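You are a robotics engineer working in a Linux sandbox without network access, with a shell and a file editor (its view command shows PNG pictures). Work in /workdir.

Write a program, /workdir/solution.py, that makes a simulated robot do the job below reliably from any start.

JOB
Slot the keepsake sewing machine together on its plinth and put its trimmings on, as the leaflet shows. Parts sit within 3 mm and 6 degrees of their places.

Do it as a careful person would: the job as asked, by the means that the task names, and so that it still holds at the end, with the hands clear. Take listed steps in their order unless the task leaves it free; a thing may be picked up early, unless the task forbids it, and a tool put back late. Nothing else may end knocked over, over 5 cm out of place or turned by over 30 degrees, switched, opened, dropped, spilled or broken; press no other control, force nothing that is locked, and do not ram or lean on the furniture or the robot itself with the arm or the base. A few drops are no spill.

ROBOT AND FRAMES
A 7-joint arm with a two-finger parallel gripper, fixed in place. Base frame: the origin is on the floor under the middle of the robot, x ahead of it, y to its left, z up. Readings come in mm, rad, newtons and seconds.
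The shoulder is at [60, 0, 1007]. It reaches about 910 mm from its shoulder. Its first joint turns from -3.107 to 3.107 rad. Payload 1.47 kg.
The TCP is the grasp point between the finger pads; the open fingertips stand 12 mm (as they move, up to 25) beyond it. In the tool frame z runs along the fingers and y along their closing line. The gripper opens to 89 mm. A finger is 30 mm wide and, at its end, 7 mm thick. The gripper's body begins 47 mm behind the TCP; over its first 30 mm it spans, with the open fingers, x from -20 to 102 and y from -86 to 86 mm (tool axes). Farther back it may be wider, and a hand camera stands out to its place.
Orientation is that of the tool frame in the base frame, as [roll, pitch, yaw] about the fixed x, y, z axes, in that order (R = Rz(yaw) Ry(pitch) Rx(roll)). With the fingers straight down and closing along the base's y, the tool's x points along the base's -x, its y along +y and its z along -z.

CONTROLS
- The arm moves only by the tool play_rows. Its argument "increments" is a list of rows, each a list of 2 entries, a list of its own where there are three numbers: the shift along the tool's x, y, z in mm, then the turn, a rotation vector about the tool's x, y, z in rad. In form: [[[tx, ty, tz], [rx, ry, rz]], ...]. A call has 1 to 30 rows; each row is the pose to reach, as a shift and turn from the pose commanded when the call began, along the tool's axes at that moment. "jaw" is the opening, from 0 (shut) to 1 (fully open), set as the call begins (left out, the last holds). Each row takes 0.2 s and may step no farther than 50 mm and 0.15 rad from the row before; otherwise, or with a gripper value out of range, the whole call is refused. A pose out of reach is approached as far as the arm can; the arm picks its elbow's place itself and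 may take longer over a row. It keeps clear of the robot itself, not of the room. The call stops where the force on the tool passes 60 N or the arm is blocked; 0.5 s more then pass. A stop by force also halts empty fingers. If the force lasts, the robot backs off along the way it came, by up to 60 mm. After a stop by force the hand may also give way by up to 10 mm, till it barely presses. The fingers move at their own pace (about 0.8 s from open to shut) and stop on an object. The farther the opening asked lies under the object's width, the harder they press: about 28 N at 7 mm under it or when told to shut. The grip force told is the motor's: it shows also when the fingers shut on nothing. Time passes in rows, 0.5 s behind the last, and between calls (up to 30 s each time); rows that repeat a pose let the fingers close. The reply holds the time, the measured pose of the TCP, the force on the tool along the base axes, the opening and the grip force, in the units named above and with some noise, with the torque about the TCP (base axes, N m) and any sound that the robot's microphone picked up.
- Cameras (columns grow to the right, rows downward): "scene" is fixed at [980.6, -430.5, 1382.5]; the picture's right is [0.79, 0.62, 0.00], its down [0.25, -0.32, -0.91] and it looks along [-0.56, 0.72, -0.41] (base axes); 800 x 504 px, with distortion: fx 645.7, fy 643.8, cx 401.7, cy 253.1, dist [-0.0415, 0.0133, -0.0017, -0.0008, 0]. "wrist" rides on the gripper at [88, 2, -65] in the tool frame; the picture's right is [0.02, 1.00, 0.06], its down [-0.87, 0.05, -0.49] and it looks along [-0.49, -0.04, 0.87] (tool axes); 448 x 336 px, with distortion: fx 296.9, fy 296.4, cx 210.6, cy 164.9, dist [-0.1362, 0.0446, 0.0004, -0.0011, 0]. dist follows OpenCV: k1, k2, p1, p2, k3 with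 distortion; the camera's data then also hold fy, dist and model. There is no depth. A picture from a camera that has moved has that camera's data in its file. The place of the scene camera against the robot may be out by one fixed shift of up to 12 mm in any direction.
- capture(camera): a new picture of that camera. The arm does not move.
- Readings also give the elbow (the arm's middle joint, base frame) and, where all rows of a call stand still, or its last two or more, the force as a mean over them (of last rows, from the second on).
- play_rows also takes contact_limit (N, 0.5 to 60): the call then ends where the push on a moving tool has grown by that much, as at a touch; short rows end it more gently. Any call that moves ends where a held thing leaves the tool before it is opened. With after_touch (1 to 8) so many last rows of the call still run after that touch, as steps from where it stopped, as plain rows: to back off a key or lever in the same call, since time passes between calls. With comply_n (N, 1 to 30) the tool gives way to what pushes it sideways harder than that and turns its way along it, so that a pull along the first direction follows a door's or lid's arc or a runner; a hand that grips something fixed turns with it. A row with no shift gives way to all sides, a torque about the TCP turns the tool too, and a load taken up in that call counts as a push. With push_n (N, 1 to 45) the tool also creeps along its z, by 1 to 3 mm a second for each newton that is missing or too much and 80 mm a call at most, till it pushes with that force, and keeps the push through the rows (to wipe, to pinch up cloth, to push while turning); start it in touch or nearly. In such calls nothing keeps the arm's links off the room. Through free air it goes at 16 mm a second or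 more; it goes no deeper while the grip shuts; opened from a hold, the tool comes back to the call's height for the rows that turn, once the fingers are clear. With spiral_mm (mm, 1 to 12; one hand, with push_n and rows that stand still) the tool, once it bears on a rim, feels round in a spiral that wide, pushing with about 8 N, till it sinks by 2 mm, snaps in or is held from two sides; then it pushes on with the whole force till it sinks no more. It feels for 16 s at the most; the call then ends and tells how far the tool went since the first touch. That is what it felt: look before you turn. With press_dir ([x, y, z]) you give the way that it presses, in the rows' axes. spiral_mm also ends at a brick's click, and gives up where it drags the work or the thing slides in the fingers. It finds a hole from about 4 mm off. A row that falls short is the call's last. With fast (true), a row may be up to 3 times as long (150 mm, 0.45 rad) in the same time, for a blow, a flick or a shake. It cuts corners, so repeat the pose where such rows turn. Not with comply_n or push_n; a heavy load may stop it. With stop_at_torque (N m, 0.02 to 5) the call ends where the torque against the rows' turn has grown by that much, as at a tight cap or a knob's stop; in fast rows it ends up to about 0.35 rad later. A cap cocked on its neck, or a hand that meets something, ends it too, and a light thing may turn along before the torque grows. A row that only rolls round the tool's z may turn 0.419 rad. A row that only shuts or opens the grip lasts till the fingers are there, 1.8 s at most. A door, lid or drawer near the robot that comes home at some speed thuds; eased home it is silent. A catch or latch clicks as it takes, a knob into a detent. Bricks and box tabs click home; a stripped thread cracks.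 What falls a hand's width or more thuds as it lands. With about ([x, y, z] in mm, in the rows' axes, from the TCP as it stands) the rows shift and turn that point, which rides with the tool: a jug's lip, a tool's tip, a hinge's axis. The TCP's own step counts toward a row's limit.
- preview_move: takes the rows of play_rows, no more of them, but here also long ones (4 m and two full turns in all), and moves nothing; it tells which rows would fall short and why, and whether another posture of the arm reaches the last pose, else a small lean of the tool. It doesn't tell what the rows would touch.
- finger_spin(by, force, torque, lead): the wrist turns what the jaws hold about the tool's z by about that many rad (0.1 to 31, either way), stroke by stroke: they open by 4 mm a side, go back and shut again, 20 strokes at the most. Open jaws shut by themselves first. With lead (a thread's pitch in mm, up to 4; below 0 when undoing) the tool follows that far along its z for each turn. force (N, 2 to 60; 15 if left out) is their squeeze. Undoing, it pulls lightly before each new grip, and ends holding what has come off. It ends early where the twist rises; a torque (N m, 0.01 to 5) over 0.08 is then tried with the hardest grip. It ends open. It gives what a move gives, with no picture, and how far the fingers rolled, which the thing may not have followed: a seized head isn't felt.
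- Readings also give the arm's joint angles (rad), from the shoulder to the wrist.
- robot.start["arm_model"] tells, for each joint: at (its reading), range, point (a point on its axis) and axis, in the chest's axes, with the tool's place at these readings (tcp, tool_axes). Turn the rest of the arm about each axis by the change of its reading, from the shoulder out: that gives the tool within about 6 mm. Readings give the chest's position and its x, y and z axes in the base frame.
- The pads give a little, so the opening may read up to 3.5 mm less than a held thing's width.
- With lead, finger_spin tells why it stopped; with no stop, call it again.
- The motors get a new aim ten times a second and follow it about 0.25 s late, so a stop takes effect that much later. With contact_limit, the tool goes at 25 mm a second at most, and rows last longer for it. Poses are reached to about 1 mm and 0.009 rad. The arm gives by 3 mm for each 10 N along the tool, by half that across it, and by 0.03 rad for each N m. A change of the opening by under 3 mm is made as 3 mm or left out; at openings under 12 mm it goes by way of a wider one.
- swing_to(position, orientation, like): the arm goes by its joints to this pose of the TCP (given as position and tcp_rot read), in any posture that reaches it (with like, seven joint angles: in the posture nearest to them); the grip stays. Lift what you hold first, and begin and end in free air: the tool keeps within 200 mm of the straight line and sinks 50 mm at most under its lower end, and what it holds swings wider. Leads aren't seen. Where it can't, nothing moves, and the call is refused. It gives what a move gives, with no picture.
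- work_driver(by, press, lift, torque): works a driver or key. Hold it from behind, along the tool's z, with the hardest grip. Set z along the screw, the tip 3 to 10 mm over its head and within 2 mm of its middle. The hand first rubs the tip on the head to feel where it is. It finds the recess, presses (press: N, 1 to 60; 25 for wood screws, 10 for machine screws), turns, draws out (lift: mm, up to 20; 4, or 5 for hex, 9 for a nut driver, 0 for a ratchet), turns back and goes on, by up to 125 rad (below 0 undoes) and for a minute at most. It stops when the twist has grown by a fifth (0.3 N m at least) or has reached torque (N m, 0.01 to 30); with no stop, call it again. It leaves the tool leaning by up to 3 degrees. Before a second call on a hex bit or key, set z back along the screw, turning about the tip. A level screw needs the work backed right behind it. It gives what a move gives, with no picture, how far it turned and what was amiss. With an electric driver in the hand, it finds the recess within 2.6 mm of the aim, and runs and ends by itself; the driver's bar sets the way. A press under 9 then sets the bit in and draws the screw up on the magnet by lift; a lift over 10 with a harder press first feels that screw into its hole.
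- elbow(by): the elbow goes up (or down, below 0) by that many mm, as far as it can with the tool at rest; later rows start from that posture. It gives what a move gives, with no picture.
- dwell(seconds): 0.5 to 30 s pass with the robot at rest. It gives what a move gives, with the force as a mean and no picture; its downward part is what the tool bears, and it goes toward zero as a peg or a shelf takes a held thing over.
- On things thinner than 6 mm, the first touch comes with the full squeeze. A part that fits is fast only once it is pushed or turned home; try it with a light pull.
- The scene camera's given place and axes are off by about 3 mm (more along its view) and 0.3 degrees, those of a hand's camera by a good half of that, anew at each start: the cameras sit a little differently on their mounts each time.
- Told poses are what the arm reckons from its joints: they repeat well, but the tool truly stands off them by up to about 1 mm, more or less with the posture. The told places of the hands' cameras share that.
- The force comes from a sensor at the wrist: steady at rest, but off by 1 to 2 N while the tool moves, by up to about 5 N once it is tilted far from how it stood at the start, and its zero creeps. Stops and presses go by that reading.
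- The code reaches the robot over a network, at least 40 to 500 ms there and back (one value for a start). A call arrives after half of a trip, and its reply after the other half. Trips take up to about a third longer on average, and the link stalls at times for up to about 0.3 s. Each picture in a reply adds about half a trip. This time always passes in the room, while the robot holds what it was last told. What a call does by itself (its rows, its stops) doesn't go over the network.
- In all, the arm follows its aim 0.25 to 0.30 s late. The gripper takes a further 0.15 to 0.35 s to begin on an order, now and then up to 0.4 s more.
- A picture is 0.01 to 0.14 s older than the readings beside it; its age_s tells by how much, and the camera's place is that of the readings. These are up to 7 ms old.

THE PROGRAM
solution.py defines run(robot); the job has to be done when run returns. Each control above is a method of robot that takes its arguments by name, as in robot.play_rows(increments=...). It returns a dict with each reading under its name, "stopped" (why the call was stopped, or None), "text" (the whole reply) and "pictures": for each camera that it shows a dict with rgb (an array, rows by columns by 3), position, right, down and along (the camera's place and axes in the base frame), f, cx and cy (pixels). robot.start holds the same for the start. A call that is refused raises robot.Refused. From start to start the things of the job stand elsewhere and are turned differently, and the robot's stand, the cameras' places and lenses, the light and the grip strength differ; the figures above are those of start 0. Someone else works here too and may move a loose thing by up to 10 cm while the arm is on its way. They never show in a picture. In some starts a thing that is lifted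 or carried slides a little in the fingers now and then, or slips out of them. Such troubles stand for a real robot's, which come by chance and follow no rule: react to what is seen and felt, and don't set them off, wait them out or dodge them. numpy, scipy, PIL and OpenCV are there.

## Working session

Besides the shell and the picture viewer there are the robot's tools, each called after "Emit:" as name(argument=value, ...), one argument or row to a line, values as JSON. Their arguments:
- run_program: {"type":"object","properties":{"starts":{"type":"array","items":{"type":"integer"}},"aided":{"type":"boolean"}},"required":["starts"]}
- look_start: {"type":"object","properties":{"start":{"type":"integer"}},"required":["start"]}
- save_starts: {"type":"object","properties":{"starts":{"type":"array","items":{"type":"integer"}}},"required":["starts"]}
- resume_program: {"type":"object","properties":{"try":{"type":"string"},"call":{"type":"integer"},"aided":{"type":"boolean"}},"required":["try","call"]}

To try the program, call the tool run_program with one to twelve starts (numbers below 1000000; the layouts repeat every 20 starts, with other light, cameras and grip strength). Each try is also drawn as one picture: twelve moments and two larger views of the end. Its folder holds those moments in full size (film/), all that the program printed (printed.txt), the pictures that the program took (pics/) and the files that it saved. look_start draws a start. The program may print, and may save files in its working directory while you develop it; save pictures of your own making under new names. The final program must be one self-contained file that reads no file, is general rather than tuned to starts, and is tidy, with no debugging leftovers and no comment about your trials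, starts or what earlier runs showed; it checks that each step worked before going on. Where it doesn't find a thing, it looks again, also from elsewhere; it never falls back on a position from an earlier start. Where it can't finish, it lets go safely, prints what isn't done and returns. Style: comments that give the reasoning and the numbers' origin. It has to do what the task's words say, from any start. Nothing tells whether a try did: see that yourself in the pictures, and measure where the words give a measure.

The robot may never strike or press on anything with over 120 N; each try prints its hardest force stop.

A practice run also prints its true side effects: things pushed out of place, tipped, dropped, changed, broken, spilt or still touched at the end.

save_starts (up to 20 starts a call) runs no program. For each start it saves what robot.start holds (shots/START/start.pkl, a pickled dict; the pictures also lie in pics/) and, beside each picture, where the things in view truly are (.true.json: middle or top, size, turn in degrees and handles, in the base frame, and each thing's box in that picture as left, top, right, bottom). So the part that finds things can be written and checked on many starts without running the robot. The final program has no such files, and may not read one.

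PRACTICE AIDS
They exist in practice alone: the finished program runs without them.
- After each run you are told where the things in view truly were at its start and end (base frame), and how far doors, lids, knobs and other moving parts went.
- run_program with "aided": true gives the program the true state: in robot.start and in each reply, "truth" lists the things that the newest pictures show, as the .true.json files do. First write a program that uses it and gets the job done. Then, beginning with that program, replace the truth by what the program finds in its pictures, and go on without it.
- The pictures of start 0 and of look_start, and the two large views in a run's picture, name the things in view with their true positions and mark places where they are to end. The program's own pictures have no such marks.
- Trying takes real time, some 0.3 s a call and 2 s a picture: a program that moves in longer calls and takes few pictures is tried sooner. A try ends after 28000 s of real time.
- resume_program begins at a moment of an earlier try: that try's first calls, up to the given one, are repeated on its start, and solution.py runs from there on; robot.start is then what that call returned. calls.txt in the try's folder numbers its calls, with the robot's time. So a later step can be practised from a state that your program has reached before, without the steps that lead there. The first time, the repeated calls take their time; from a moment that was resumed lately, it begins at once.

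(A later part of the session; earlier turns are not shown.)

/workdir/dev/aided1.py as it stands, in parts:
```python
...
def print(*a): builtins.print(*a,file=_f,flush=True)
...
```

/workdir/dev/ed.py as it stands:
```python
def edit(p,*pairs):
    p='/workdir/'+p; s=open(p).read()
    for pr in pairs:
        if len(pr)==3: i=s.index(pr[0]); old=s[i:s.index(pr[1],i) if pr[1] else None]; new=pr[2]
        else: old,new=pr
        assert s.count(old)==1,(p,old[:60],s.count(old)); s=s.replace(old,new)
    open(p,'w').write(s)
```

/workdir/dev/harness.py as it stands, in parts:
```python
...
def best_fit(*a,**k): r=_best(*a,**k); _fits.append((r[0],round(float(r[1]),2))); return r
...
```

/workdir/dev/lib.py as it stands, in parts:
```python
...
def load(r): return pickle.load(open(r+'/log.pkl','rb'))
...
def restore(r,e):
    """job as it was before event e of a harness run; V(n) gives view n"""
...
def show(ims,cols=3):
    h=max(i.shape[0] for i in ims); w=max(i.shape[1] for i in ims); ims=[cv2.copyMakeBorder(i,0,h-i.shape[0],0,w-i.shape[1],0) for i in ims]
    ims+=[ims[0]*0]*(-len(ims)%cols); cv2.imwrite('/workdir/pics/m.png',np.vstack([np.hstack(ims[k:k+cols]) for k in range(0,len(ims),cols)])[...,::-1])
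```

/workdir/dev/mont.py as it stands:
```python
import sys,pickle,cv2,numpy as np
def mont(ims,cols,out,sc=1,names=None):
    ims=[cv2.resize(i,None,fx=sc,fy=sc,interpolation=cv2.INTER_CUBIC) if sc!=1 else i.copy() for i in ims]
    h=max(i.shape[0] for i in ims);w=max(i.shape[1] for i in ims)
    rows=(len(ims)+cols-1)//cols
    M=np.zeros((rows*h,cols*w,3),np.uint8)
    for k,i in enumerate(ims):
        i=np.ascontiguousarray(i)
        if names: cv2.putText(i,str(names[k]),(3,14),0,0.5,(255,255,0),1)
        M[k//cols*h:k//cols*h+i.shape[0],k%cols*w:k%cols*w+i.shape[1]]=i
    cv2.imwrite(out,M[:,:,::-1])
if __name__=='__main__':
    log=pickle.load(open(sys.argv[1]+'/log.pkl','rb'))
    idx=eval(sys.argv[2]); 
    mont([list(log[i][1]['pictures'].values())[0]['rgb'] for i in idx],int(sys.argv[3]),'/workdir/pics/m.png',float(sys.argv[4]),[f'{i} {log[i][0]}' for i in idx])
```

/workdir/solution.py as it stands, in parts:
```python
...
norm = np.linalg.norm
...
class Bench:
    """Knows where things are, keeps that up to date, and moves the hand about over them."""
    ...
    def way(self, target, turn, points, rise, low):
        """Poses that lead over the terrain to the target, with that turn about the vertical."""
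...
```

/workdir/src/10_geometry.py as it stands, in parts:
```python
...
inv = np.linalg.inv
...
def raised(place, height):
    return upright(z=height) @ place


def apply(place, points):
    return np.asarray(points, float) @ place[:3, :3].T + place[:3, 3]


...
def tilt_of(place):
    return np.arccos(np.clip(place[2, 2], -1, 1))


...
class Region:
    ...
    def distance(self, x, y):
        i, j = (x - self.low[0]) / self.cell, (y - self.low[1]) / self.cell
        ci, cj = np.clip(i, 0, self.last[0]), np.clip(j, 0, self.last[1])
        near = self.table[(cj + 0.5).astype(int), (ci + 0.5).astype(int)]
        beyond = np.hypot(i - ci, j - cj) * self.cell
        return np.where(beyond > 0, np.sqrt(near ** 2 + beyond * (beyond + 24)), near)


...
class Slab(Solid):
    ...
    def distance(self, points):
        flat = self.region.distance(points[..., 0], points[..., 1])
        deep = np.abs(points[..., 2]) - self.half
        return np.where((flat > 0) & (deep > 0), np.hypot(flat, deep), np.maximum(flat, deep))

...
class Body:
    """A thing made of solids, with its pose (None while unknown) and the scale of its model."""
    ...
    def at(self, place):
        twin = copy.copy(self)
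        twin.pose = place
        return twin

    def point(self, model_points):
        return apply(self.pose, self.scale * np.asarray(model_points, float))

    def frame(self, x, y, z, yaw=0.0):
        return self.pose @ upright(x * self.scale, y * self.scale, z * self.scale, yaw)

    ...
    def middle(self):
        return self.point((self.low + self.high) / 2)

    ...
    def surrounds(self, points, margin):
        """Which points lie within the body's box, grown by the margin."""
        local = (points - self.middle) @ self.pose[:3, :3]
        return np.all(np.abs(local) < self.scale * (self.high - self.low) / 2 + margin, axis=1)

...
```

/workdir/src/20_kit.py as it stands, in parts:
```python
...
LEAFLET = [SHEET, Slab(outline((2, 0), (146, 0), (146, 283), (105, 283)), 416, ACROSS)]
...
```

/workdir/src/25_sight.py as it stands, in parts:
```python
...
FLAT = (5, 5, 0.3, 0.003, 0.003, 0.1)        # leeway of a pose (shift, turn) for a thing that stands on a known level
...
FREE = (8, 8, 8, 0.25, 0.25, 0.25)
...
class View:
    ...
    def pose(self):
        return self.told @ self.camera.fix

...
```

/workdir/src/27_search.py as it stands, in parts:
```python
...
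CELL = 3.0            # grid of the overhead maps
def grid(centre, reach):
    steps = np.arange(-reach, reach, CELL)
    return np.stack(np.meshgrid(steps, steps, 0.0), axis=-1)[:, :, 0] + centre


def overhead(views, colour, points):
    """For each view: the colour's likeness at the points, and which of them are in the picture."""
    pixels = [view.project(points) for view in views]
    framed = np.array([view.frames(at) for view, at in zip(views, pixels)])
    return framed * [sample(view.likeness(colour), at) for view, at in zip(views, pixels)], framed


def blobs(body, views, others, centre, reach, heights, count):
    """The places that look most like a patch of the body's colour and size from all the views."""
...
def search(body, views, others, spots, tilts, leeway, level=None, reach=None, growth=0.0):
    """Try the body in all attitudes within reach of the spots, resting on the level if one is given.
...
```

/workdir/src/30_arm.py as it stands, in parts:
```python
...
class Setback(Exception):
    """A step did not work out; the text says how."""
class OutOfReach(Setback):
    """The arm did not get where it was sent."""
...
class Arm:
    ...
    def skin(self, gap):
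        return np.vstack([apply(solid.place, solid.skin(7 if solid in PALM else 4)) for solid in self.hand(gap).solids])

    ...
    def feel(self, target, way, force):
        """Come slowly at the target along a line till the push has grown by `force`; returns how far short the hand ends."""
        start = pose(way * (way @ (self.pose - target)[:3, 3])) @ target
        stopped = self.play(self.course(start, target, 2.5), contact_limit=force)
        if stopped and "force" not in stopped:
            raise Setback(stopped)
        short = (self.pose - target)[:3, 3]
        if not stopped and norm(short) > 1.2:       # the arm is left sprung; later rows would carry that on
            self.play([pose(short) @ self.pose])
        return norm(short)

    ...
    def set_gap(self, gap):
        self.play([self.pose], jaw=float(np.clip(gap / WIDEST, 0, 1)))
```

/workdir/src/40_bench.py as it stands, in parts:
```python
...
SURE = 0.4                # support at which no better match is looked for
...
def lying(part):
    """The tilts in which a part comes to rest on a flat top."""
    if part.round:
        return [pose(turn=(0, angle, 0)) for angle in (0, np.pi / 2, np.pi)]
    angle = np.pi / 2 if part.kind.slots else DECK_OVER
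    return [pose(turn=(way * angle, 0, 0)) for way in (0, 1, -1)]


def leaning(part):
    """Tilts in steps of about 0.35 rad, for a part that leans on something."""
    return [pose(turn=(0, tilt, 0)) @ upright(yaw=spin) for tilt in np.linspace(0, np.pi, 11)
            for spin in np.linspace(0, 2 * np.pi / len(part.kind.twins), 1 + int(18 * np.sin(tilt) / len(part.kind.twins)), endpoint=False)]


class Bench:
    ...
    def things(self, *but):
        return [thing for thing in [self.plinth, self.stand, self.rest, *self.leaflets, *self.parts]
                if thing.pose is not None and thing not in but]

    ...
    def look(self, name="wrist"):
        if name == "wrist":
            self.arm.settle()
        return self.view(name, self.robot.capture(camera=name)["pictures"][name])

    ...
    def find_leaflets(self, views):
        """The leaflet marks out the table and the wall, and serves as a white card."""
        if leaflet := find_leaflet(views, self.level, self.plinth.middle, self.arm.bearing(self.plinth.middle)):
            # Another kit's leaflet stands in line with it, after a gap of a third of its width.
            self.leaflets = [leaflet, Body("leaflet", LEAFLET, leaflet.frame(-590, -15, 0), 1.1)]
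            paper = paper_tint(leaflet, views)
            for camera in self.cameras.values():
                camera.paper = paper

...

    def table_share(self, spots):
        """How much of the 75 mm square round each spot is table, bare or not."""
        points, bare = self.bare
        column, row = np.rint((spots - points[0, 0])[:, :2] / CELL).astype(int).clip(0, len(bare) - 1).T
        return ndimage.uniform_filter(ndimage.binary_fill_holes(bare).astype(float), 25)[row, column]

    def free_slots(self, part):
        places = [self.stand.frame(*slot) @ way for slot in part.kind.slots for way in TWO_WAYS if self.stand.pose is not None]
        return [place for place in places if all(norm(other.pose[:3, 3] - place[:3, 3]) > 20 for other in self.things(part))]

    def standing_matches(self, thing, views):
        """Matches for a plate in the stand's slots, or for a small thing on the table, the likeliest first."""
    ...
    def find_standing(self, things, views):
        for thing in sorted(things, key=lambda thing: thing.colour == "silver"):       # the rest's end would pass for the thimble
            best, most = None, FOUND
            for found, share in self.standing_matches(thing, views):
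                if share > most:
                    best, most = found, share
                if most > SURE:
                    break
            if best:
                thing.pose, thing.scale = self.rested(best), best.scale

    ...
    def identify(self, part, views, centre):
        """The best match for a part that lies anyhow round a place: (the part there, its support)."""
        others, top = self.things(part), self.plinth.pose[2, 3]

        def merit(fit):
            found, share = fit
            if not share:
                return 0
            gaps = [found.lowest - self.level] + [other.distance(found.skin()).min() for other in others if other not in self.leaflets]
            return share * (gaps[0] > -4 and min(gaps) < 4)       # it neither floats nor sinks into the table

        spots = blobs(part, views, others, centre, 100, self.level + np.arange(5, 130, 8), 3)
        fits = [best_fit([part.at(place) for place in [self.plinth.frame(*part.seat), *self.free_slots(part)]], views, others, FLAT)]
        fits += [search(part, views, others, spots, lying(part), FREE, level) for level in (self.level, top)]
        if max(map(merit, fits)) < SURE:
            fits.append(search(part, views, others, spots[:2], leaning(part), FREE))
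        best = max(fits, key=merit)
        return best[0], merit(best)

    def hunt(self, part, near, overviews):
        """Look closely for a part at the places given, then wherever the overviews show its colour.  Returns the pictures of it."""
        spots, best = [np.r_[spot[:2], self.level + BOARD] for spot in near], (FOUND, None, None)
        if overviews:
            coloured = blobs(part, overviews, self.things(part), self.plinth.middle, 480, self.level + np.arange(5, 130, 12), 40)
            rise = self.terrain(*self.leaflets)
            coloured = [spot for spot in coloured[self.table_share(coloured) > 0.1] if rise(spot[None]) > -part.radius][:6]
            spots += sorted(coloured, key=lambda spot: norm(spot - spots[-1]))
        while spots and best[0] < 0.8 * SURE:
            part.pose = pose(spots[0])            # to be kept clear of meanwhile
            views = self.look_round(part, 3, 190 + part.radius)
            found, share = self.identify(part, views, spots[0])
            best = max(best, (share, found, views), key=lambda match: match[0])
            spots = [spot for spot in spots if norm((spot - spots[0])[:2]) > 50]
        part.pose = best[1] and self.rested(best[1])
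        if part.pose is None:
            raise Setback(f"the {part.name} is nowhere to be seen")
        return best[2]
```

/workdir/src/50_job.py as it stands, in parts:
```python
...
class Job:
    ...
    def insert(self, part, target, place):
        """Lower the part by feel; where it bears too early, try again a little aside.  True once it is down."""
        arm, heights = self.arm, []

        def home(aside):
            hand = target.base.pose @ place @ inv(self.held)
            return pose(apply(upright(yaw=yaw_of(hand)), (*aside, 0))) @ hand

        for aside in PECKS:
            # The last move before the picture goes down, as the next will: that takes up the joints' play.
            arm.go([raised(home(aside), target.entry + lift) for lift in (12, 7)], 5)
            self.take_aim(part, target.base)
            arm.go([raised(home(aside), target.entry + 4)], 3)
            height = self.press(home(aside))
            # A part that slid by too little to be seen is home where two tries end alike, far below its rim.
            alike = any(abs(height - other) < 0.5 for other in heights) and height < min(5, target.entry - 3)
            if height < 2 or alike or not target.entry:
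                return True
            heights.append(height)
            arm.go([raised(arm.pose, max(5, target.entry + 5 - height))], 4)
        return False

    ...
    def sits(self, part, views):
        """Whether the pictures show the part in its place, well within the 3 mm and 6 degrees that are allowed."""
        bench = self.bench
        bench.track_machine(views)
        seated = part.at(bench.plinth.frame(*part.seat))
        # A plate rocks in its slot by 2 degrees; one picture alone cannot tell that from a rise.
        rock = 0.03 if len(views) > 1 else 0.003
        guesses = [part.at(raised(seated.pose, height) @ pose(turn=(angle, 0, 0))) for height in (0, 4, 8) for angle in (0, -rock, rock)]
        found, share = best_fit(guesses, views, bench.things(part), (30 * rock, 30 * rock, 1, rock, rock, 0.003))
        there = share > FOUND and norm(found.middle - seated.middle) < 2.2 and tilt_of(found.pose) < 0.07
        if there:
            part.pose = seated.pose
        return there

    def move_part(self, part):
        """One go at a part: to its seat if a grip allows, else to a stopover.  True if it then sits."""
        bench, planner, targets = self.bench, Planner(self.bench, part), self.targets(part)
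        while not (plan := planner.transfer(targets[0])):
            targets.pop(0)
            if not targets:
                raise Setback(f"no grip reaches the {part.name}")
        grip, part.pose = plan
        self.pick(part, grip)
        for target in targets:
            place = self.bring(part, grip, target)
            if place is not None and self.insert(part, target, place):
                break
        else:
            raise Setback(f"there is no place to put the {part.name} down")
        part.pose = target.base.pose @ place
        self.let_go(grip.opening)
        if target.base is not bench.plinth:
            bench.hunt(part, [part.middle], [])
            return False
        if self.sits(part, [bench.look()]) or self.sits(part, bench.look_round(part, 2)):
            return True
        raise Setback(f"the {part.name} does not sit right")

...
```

View /workdir/pics/m.png

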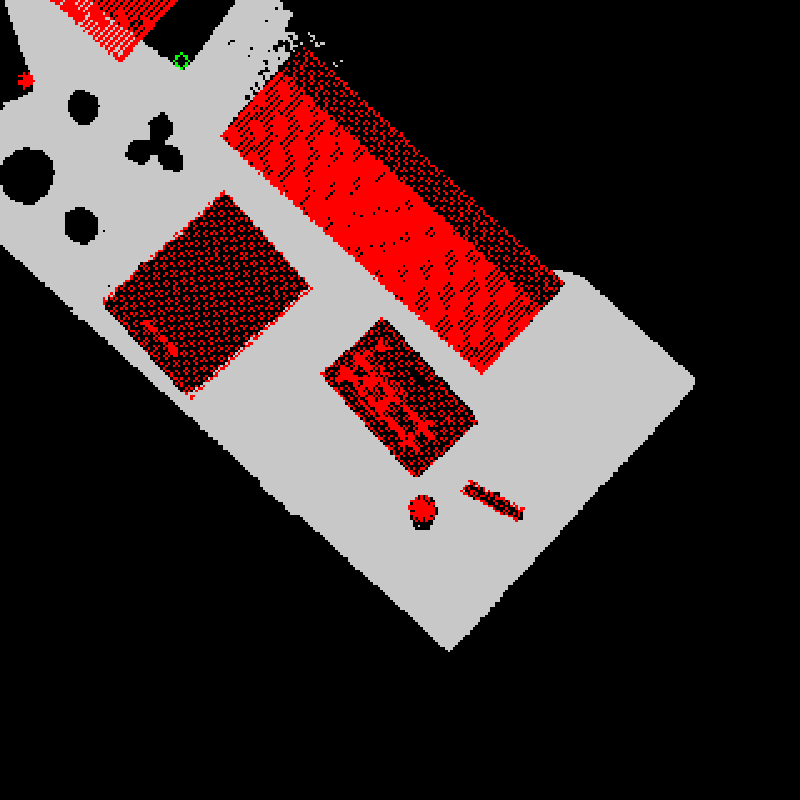

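```bash
cd /workdir/dev; cat > e1.py <<'E'
from ed import edit
edit('src/40_bench.py',
("    def table_share(self, spots):","    def free_slots",
'''    def table_share(self, spots, width=75):
        """How much of a square round each spot is table, bare or with things on it."""
        points, bare = self.bare
        table = ndimage.distance_transform_edt(ndimage.distance_transform_edt(~bare) < 7) >= 7       # closes bites of a small part's size
        for board in {self.plinth, self.stand} & {*self.things()}:
            table |= board.surrounds(points.reshape(-1, 3), 10).reshape(table.shape)
        column, row = np.rint((spots - points[0, 0])[:, :2] / CELL).astype(int).clip(0, len(bare) - 1).T
        return ndimage.uniform_filter(ndimage.binary_fill_holes(table).astype(float), round(width / CELL))[row, column]

    def credit(self, match):
        """A match's support; none if it floats or sinks in, half if it lies over the table's border, where corners mimic parts."""
        found, share = match
        if not share:
            return 0
        props = [thing for thing in self.things(*self.leaflets) if thing.name != found.name or thing in self.machine]
        gaps = [found.lowest - self.level] + [prop.distance(found.skin()).min() for prop in props]
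        return share * (gaps[0] > -4 and min(gaps) < 4) * (1 if self.table_share(found.skin(), CELL).mean() > 0.7 else 0.5)

'''),
("        def merit(fit):","    def hunt",
'''        spots = blobs(part, views, others, centre, 100, self.level + np.arange(5, 130, 8), 12)
        matches = [best_fit([part.at(place) for place in [self.plinth.frame(*part.seat), *self.free_slots(part)]], views, others, FLAT)]
        for (tilts, level), spot in itertools.product([(lying(part), self.level), (lying(part), top), (leaning(part), None)],
                                                      spots[self.table_share(spots, 30) > 0.3][:3]):
            matches.append(search(part, views, others, [spot], tilts, FREE, level))
            if self.credit(matches[-1]) > 1.2 * SURE:
                break
        best = max(matches, key=self.credit)
        return best[0], self.credit(best)

'''),
("        others, top = self.things(part), self.plinth.pose[2, 3]\n\n","        others, top = self.things(part), self.plinth.pose[2, 3]\n"))
E
python e1.py; cat > th3.py <<'E'
from lib import *
_,b0,*_=restore('015_start77',81)
for e in range(82+int(sys.argv[1]),88,2):
    job,b,V,ev,log=restore('015_start77',e); b.bare=b0.bare; p=b.parts[7]; t=time.time()
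    f,s=b.identify(p,[V(n) for n in ev['args'][1]],ev['args'][2]); print(e,ev['args'][2].round(),f.middle.round(1),'%.2f'%s,round(np.degrees(tilt_of(f.pose))),'%.0fs'%(time.time()-t))
E
python th3.py 0 & python th3.py 1; wait
```

```text
82 [ 14. 838. 754.] [  1.8 921.4 746.9] 0.12 92 8s
84 [201. 861. 743.] [299.1 960.9 744.3] 0.17 85 10s
86 [-18. 633. 743.] [ 51.  704.  746.1] 0.08 95 9s
83 [449. 516. 754.] [434.3 502.2 764.9] 0.38 3 7s
85 [324. 933. 755.] [203.7 862.5 747.5] 0.13 86 10s
87 [-18. 894. 743.] [-70.4 984.2 745.3] 0.08 83 10s
```

```bash
cd /workdir/dev; cat > e1.py <<'E'
from ed import edit
edit('src/40_bench.py',
('''            for found, share in self.standing_matches(thing, views):
                if share > most:
                    best, most = found, share
''','''            for match in self.standing_matches(thing, views):
                if (share := self.credit(match)) > most:
                    best, most = match[0], share
'''))
E
python e1.py; cat surv5.py; cat > nb.py <<'E'
from lib import *
ims=[]
for r in sorted(glob.glob('/workdir/runs/015_*')):
    r=r.split('/')[-1]; E=pickle.load(open('/workdir/runs/'+r+'/events.pkl','rb')); e=[i for i,ev in enumerate(E) if ev['tag']=='transfer'][0]
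    job,b,V,ev,log=restore(r,e); vs=[V(n) for n in range(1,ev['n']-1)]; L=b.leaflets[0]
    pts=apply(L.pose,grid((-300,0,0),400)); m=overhead(vs,'table',pts)[0].max(0); im=np.dstack([m*255]*3).astype(np.uint8)
    for l in b.leaflets:
        q=np.rint((apply(inv(L.pose),l.skin(20))-[-700,-400,0])[:,:2]/3).astype(int); q=q[(q>=0).all(1)&(q<len(m)).all(1)]; im[q[:,1],q[:,0]]=(255,0,0)
    ims.append(im[::-1])
show(ims,3)
E
python nb.py
```

```text
import lib
from lib import *
K={'side':'machine side','yellow spool':'yellow mini','purple spool':'purple mini'}
_sm=Bench.standing_matches
def sm(s,t,v):
    for f in _sm(s,t,v): fits.setdefault(t.name[:4],[]).append(round(float(f[1]),2)); yield f
Bench.standing_matches=sm
for r in sys.argv[1:]:
    log=load('/workdir/runs/'+r); b=Bench(FakeRobot(log[0][1])); it=iter(log[1:]); t=time.time(); fits={}
    def look(name='wrist'):
        n,rep=next(it); b.arm.state=rep; return b.view(name,rep['pictures'][name])
    b.look=look; b.arm.go=lambda *a:None; b.arm.lift_elbow=lambda *a:None
    b.survey(); T=[t for _,rep in log[:12] for t in rep['truth']]
    print(r,'%.0fs'%(time.time()-t),{k:fits[k] for k in ('spoo','yell','purp','thim','pinc','rest')})
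    print('  ',[None if x.pose is None else round(float(min(norm(t['centre']-x.middle) for t in T if K.get(x.name,x.name) in t['name'])),1) for x in [b.plinth,b.stand,b.rest]+b.parts],flush=True)
```

View /workdir/pics/m.png

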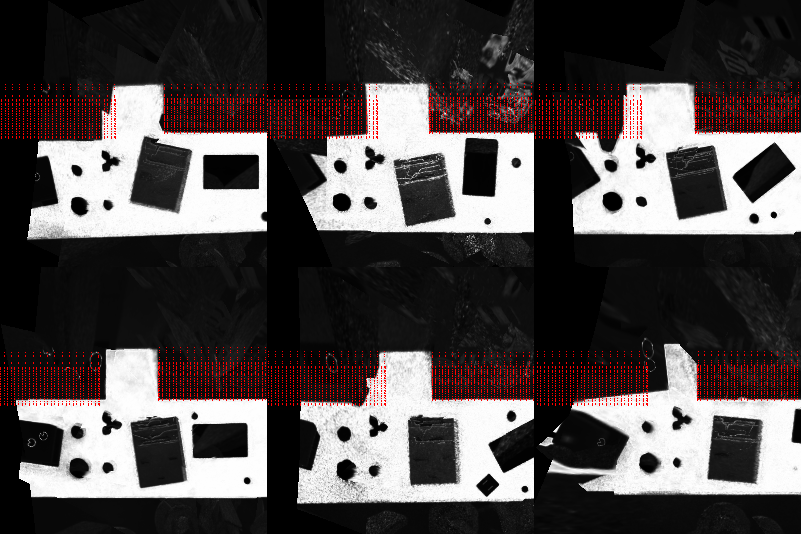

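```bash
cd /workdir/dev; cat > e1.py <<'E'
from ed import edit
edit('src/40_bench.py',
("            # Another kit's leaflet stands in line","            paper = paper_tint",
'''            # Another kit's leaflet stands roughly in line on its left, from where the table between them ends.
            gap = leaflet.point([[(x, 60, 0) for x in np.arange(-250, -420, -CELL)]])
            bare = ndimage.median_filter(overhead(views, "table", gap)[0].max(axis=0)[0], 3) > 0.5
            end = -250 - CELL * np.cumprod(bare).sum()
            self.leaflets = [leaflet, Body("leaflet", LEAFLET, leaflet.frame(end - 215, -15, 0), 1.1)]
'''))
edit('src/50_job.py',
("            # A part that slid by too little","            if height < 2 or alike",
'''            # A part that slid unseen is home where the deepest tries end alike; the more tries, the more slide is believed.
            alike = abs(height - min(heights, default=np.inf)) < 0.5 and height < min(4.5 + 0.4 * len(heights), target.entry - 3)
'''),
("self.sits(part, [bench.look()]) or",'self.sits(part, [bench.look(), bench.look("scene")]) or'),
("        # A plate rocks in its slot by 2","        there = share",
'''        rock = 0.03       # a plate's play in its slot
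        guesses = [part.at(raised(seated.pose, height) @ pose(turn=(angle, 0, 0))) for height in (0, 4, 8) for angle in (0, -rock, rock)]
        found, share = best_fit(guesses, views, bench.things(part), (1, 1, 1, rock, rock, 0.003))
'''))
E
python e1.py; python nb.py; (python surv5.py 015_start48 015_start49 015_start60 & python surv5.py 015_start61 015_start70 015_start77; wait)
```

```text
015_start48 28s {'spoo': [0.64], 'yell': [0.59], 'purp': [0.1, 0.12, 0.52], 'thim': [0.09, 0.0, 0.0, 0.0, 0.0, 0.14, 0.0, 0.0, 0.0, 0.34, 0.0, 0.14, 0.0, 0.11, 0.06, 0.11], 'pinc': [0.59], 'rest': [0.51]}
   [1.8, 2.1, 2.3, 1.7, 2.0, 2.0, 1.7, 1.5, 1.8, 1.4, 2.1, 1.6, 1.7]
015_start49 28s {'spoo': [0.61], 'yell': [0.49], 'purp': [0.09, 0.04, 0.07, 0.04, 0.06, 0.04, 0.51], 'thim': [0.32, 0.0, 0.0, 0.0, 0.0, 0.09, 0.08, 0.0, 0.1, 0.0, 0.12, 0.08, 0.07, 0.07, 0.13, 0.06], 'pinc': [0.47], 'rest': [0.55]}
   [1.2, 1.2, 1.5, 1.0, 0.7, 1.7, 1.7, 1.2, 1.1, 1.1, 1.6, 0.9, 1.1]
015_start61 87s {'spoo': [0.57, 0.08, 0.08, 0.1, 0.18, 0.13, 0.12, 0.11, 0.13, 0.09, 0.06, 0.1, 0.1, 0.1, 0.09, 0.1], 'yell': [0.52], 'purp': [0.1, 0.45], 'thim': [0.0, 0.09, 0.1, 0.0, 0.0, 0.41], 'pinc': [0.47], 'rest': [0.05, 0.08, 0.23, 0.23, 0.01, 0.01, 0.03, 0.01, 0.06, 0.02, 0.05, 0.01]}
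   [2.7, 2.6, 2.1, 1.4, 1.2, 2.0, 2.4, None, 2.6, 2.5, 2.1, 2.2, 2.6]
015_start70 25s {'spoo': [0.73], 'yell': [0.51], 'purp': [0.08, 0.5], 'thim': [0.42], 'pinc': [0.59], 'rest': [0.51]}
   [1.5, 1.7, 1.9, 1.2, 1.1, 1.6, 1.7, 1.5, 2.2, 1.5, 1.6, 1.9, 1.3]
015_start60 80s {'spoo': [0.13, 0.62, 0.07, 0.06, 0.06, 0.11, 0.11, 0.07, 0.02, 0.11, 0.07, 0.09, 0.08, 0.11, 0.09, 0.05], 'yell': [0.59], 'purp': [0.1, 0.08, 0.52], 'thim': [0.39, 0.0, 0.08, 0.0, 0.0, 0.0, 0.0, 0.0, 0.07, 0.18, 0.11, 0.1, 0.14, 0.12, 0.11, 0.04], 'pinc': [0.58], 'rest': [0.6]}
   [0.9, 0.8, 1.5, 1.5, 1.6, 1.3, 1.4, 0.9, 0.8, 1.0, 1.7, 1.6, 0.8]
015_start77 93s {'spoo': [0.1, 0.57, 0.18, 0.12, 0.07, 0.12, 0.11, 0.07, 0.04, 0.13, 0.09, 0.11, 0.13, 0.09, 0.1, 0.09], 'yell': [0.62], 'purp': [0.11, 0.1, 0.54], 'thim': [0.4, 0.0, 0.09, 0.0, 0.0, 0.08, 0.0, 0.0, 0.0, 0.14, 0.15, 0.0, 0.04, 0.1, 0.0, 0.08], 'pinc': [0.53], 'rest': [0.67]}
   [1.7, 1.4, 1.3, 1.8, 1.7, 2.0, 1.8, 1.8, 1.6, 1.5, 2.2, 1.0, 1.3]
```

```bash
cd /workdir/dev; cat > e1.py <<'E'
from ed import edit
edit('src/40_bench.py',
("    def credit(self, match):","    def free_slots",
'''    def credit(self, found, share):
        """A match's support, halved over the table's border, where corners of other things mimic parts."""
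        return share and share * (1 if self.table_share(found.skin(), CELL).mean() > 0.7 else 0.5)

'''),
('''            for match in self.standing_matches(thing, views):
                if (share := self.credit(match)) > most:
                    best, most = match[0], share
''','''            for found, share in self.standing_matches(thing, views):
                if (credit := self.credit(found, share)) > most:
                    best, most = found, credit
'''),
("        spots = blobs(part, views, others, centre, 100","    def hunt",
'''
        def merit(found, share):
            if not share:
                return 0
            gaps = [found.lowest - self.level] + [other.distance(found.skin()).min() for other in others if other not in self.leaflets]
            return self.credit(found, share) * (gaps[0] > -4 and min(gaps) < 4)       # it neither floats nor sinks into the table

        best, most = best_fit([part.at(place) for place in [self.plinth.frame(*part.seat), *self.free_slots(part)]], views, others, FLAT)
        spots = blobs(part, views, others, centre, 100, self.level + np.arange(5, 130, 8), 12)
        for (tilts, level), spot in itertools.product([(lying(part), self.level), (lying(part), top), (leaning(part), None)],
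                                                      spots[self.table_share(spots, 30) > 0.3][:3]):
            if most < 1.2 * SURE:
                found, share = search(part, views, others, [spot], tilts, FREE, level)
                best, most = max((best, most), (found, merit(found, share)), key=lambda match: match[1])
        return best, most

'''))
E
python e1.py
(python surv5.py 015_start60 | tail -1; python th3.py 0) & (python surv5.py 015_start61 | tail -1; python th3.py 1); wait
```

```text
   [2.7, 2.6, 2.1, 1.4, 1.2, 2.0, 2.4, 2.9, 2.6, 2.5, 2.1, 2.2, 2.6]
83 [449. 516. 754.] [434.3 502.2 764.9] 0.38 3 8s
85 [324. 933. 755.] [203.7 862.5 747.5] 0.13 86 10s
87 [-18. 894. 743.] [-70.4 984.2 745.3] 0.08 83 10s
   [0.9, 0.8, 1.5, 1.5, 1.6, 1.3, 1.4, 0.9, 0.8, 1.0, 1.7, 1.6, 0.8]
82 [ 14. 838. 754.] [  1.8 921.4 746.9] 0.12 92 8s
84 [201. 861. 743.] [299.1 960.9 744.3] 0.17 85 10s
86 [-18. 633. 743.] [ 51.  704.  746.1] 0.08 95 9s
```

```bash
cd /workdir; ls runs | tr '\n' ' '; echo; for r in runs/0*; do if grep -q "left the tool" $r/dbg.txt 2>/dev/null; then echo "## $r"; grep -B2 -A1 "! play_rows.*left the tool\|STOP.*left the tool" $r/dbg.txt | cut -c1-170 | head -8; fi; done; cat dev/odd.sh; head -5 runs/015_start48/calls.txt
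```

```text
002_start9 003_start11 004_start11 005_start1 005_start11 006_start31 007_start2 008_start20 008_start21 008_start24 008_start29 009_start23 009_start25 009_start26 009_start27 009_start28 009_start30 009_start31 009_start32 009_start33 009_start34 009_start37 009_start41 010_start26 010_start27 010_start28 010_start30 011_start8 012_start22 012_start26 012_start27 012_start30 013_start13 013_start14 013_start3 013_start4 013_start9 014_start46 014_start48 014_start49 014_start52 014_start56 014_start58 015_start48 015_start49 015_start60 015_start61 015_start70 015_start77 
## runs/008_start21
## runs/008_start24
## runs/008_start29
## runs/009_start25
## runs/012_start27
  [e173 p122] track side True 0.44 err[-0.   0.5 -0.6] t0/0
  [e172 p122] pick gap 4.1 (13s)
     ! play_rows [] stopped in row 4: the held thing left the tool; the commanded pose is now the measured one z=928
  SETBACK stopped in row 4: the held thing left the tool; the commanded pose is now the measured one
## runs/013_start13
  [e37 p41] track head plate True 0.51 err[-0.9  0.3 -0.8] t0/0
  [e36 p41] pick gap 4.1 (15s)
     ! play_rows [] stopped in row 15: the held thing left the tool; the commanded pose is now the measured one z=870
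  SETBACK stopped in row 15: the held thing left the tool; the commanded pose is now the measured one
--
  [e146 p131] check_hold  [0.25, 0.3] [-0.3 -0.   0.9  0.4] err[-0.5  1.6 -1.2] t0/0
  [e147 p131] track_machine True 0.56 [ 0.4  0.5 -0.3  0. ] err[ 0.   1.3 -0.7] t0/0
     ! play_rows [] stopped in row 11: the held thing left the tool; the commanded pose is now the measured one z=817
## runs/013_start4
  [e82 p72] track hand wheel True 0.41 err[ 0.2 -0.2 -0.5] t0/0
  [e81 p72] pick gap 3.6 (12s)
     ! play_rows [] stopped in row 5: the held thing left the tool; the commanded pose is now the measured one z=823
  SETBACK stopped in row 5: the held thing left the tool; the commanded pose is now the measured one
## runs/014_start56
  [e27 p33] track head plate True 0.53 err[-1.4 -0.7 -2.7] t0/0
     feel 5 short 1.3 [-0.2, 0.5, -0.4]
     ! play_rows [] stopped in row 4: the held thing left the tool; the commanded pose is now the measured one z=820
  SETBACK stopped in row 4: the held thing left the tool; the commanded pose is now the measured one
## runs/015_start48
  [e21 p28] track head plate True 0.64 err[ 0.5 -0.3 -0.5] t0/0
  [e20 p28] pick gap 3.9 (11s)
     ! play_rows [] stopped in row 11: the held thing left the tool; the commanded pose is now the measured one z=833
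  SETBACK stopped in row 11: the held thing left the tool; the commanded pose is now the measured one
#!/bin/bash
# odd.sh RUN: the lines of dbg.txt that are not routine
grep -v "^      [a-z].* err\[\|track_machine True\|check_hold  \|pick gap\| track .* True\|! elbow\|sits True\|press -\?[01]\.[0-9] \|-> plinth cost [012]\." /workdir/runs/$1/dbg.txt | awk '/^==/{h=$0;next} {if(h)print h; h=""; print}' | cut -c1-${2:-170}
1 1.9 s play_rows
2 3.2 s dwell
3 3.5 s capture
4 5.7 s play_rows
5 7.0 s dwell
```

```bash
cd /workdir/dev; cat > e1.py <<'E'
from ed import edit
edit('src/30_arm.py',
('''        if not stopped and norm(short) > 1.2: ''','''        if not stopped and norm(short) > 6:
            raise OutOfReach("the arm fell short")
        if not stopped and norm(short) > 1.2: '''))
E
python e1.py; cat > drop.py <<'E'

# ===== drop test =====
_rng=[]; _dropped=set(); _travel=Bench.travel; P_DROP=0.4
def _tr(s,target,load=None):
    if not _rng: _rng.append(np.random.default_rng(int(s.robot.start['pictures']['scene']['rgb'].sum())))
    if load is None or id(load) in _dropped: return _travel(s,target,load)
    _dropped.add(id(load))
    if _rng[0].random()>P_DROP: return _travel(s,target,load)
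    go=s.arm.go; share=_rng[0].uniform(.1,1)
    s.arm.go=lambda way,step: go(way[:1+int(share*(len(way)-1))],step)
    try: _travel(s,target,load)
    finally: del s.arm.go
    s.arm.set_gap(max(12.5,s.arm.gap+5)); s.arm.set_gap(0)
    raise Setback('TEST DROP at %.2f z=%.0f gap %.1f'%(share,s.arm.pose[2,3],s.arm.gap))
Bench.travel=_tr
E
./build.sh dev/harness.py dev/drop.py 2>&1 || (cd ..; dev/build.sh dev/harness.py dev/drop.py); cat build.sh; tail -3 ../solution.py
```

```text
1787 /workdir/solution.py
#!/bin/bash
# build.sh [extra files]: joins the sources into solution.py
cd /workdir; python - "$@" <<'P'
import glob,sys
open('solution.py','w').write('\n\n\n'.join(open(p).read().strip('\n') for p in sorted(glob.glob('src/*.py'))+sys.argv[1:])+'\n')
P
cd /tmp && python -c "import sys; sys.path.insert(0,'/workdir'); import solution" && wc -l /workdir/solution.py
    s.arm.set_gap(max(12.5,s.arm.gap+5)); s.arm.set_gap(0)
    raise Setback('TEST DROP at %.2f z=%.0f gap %.1f'%(share,s.arm.pose[2,3],s.arm.gap))
Bench.travel=_tr
```

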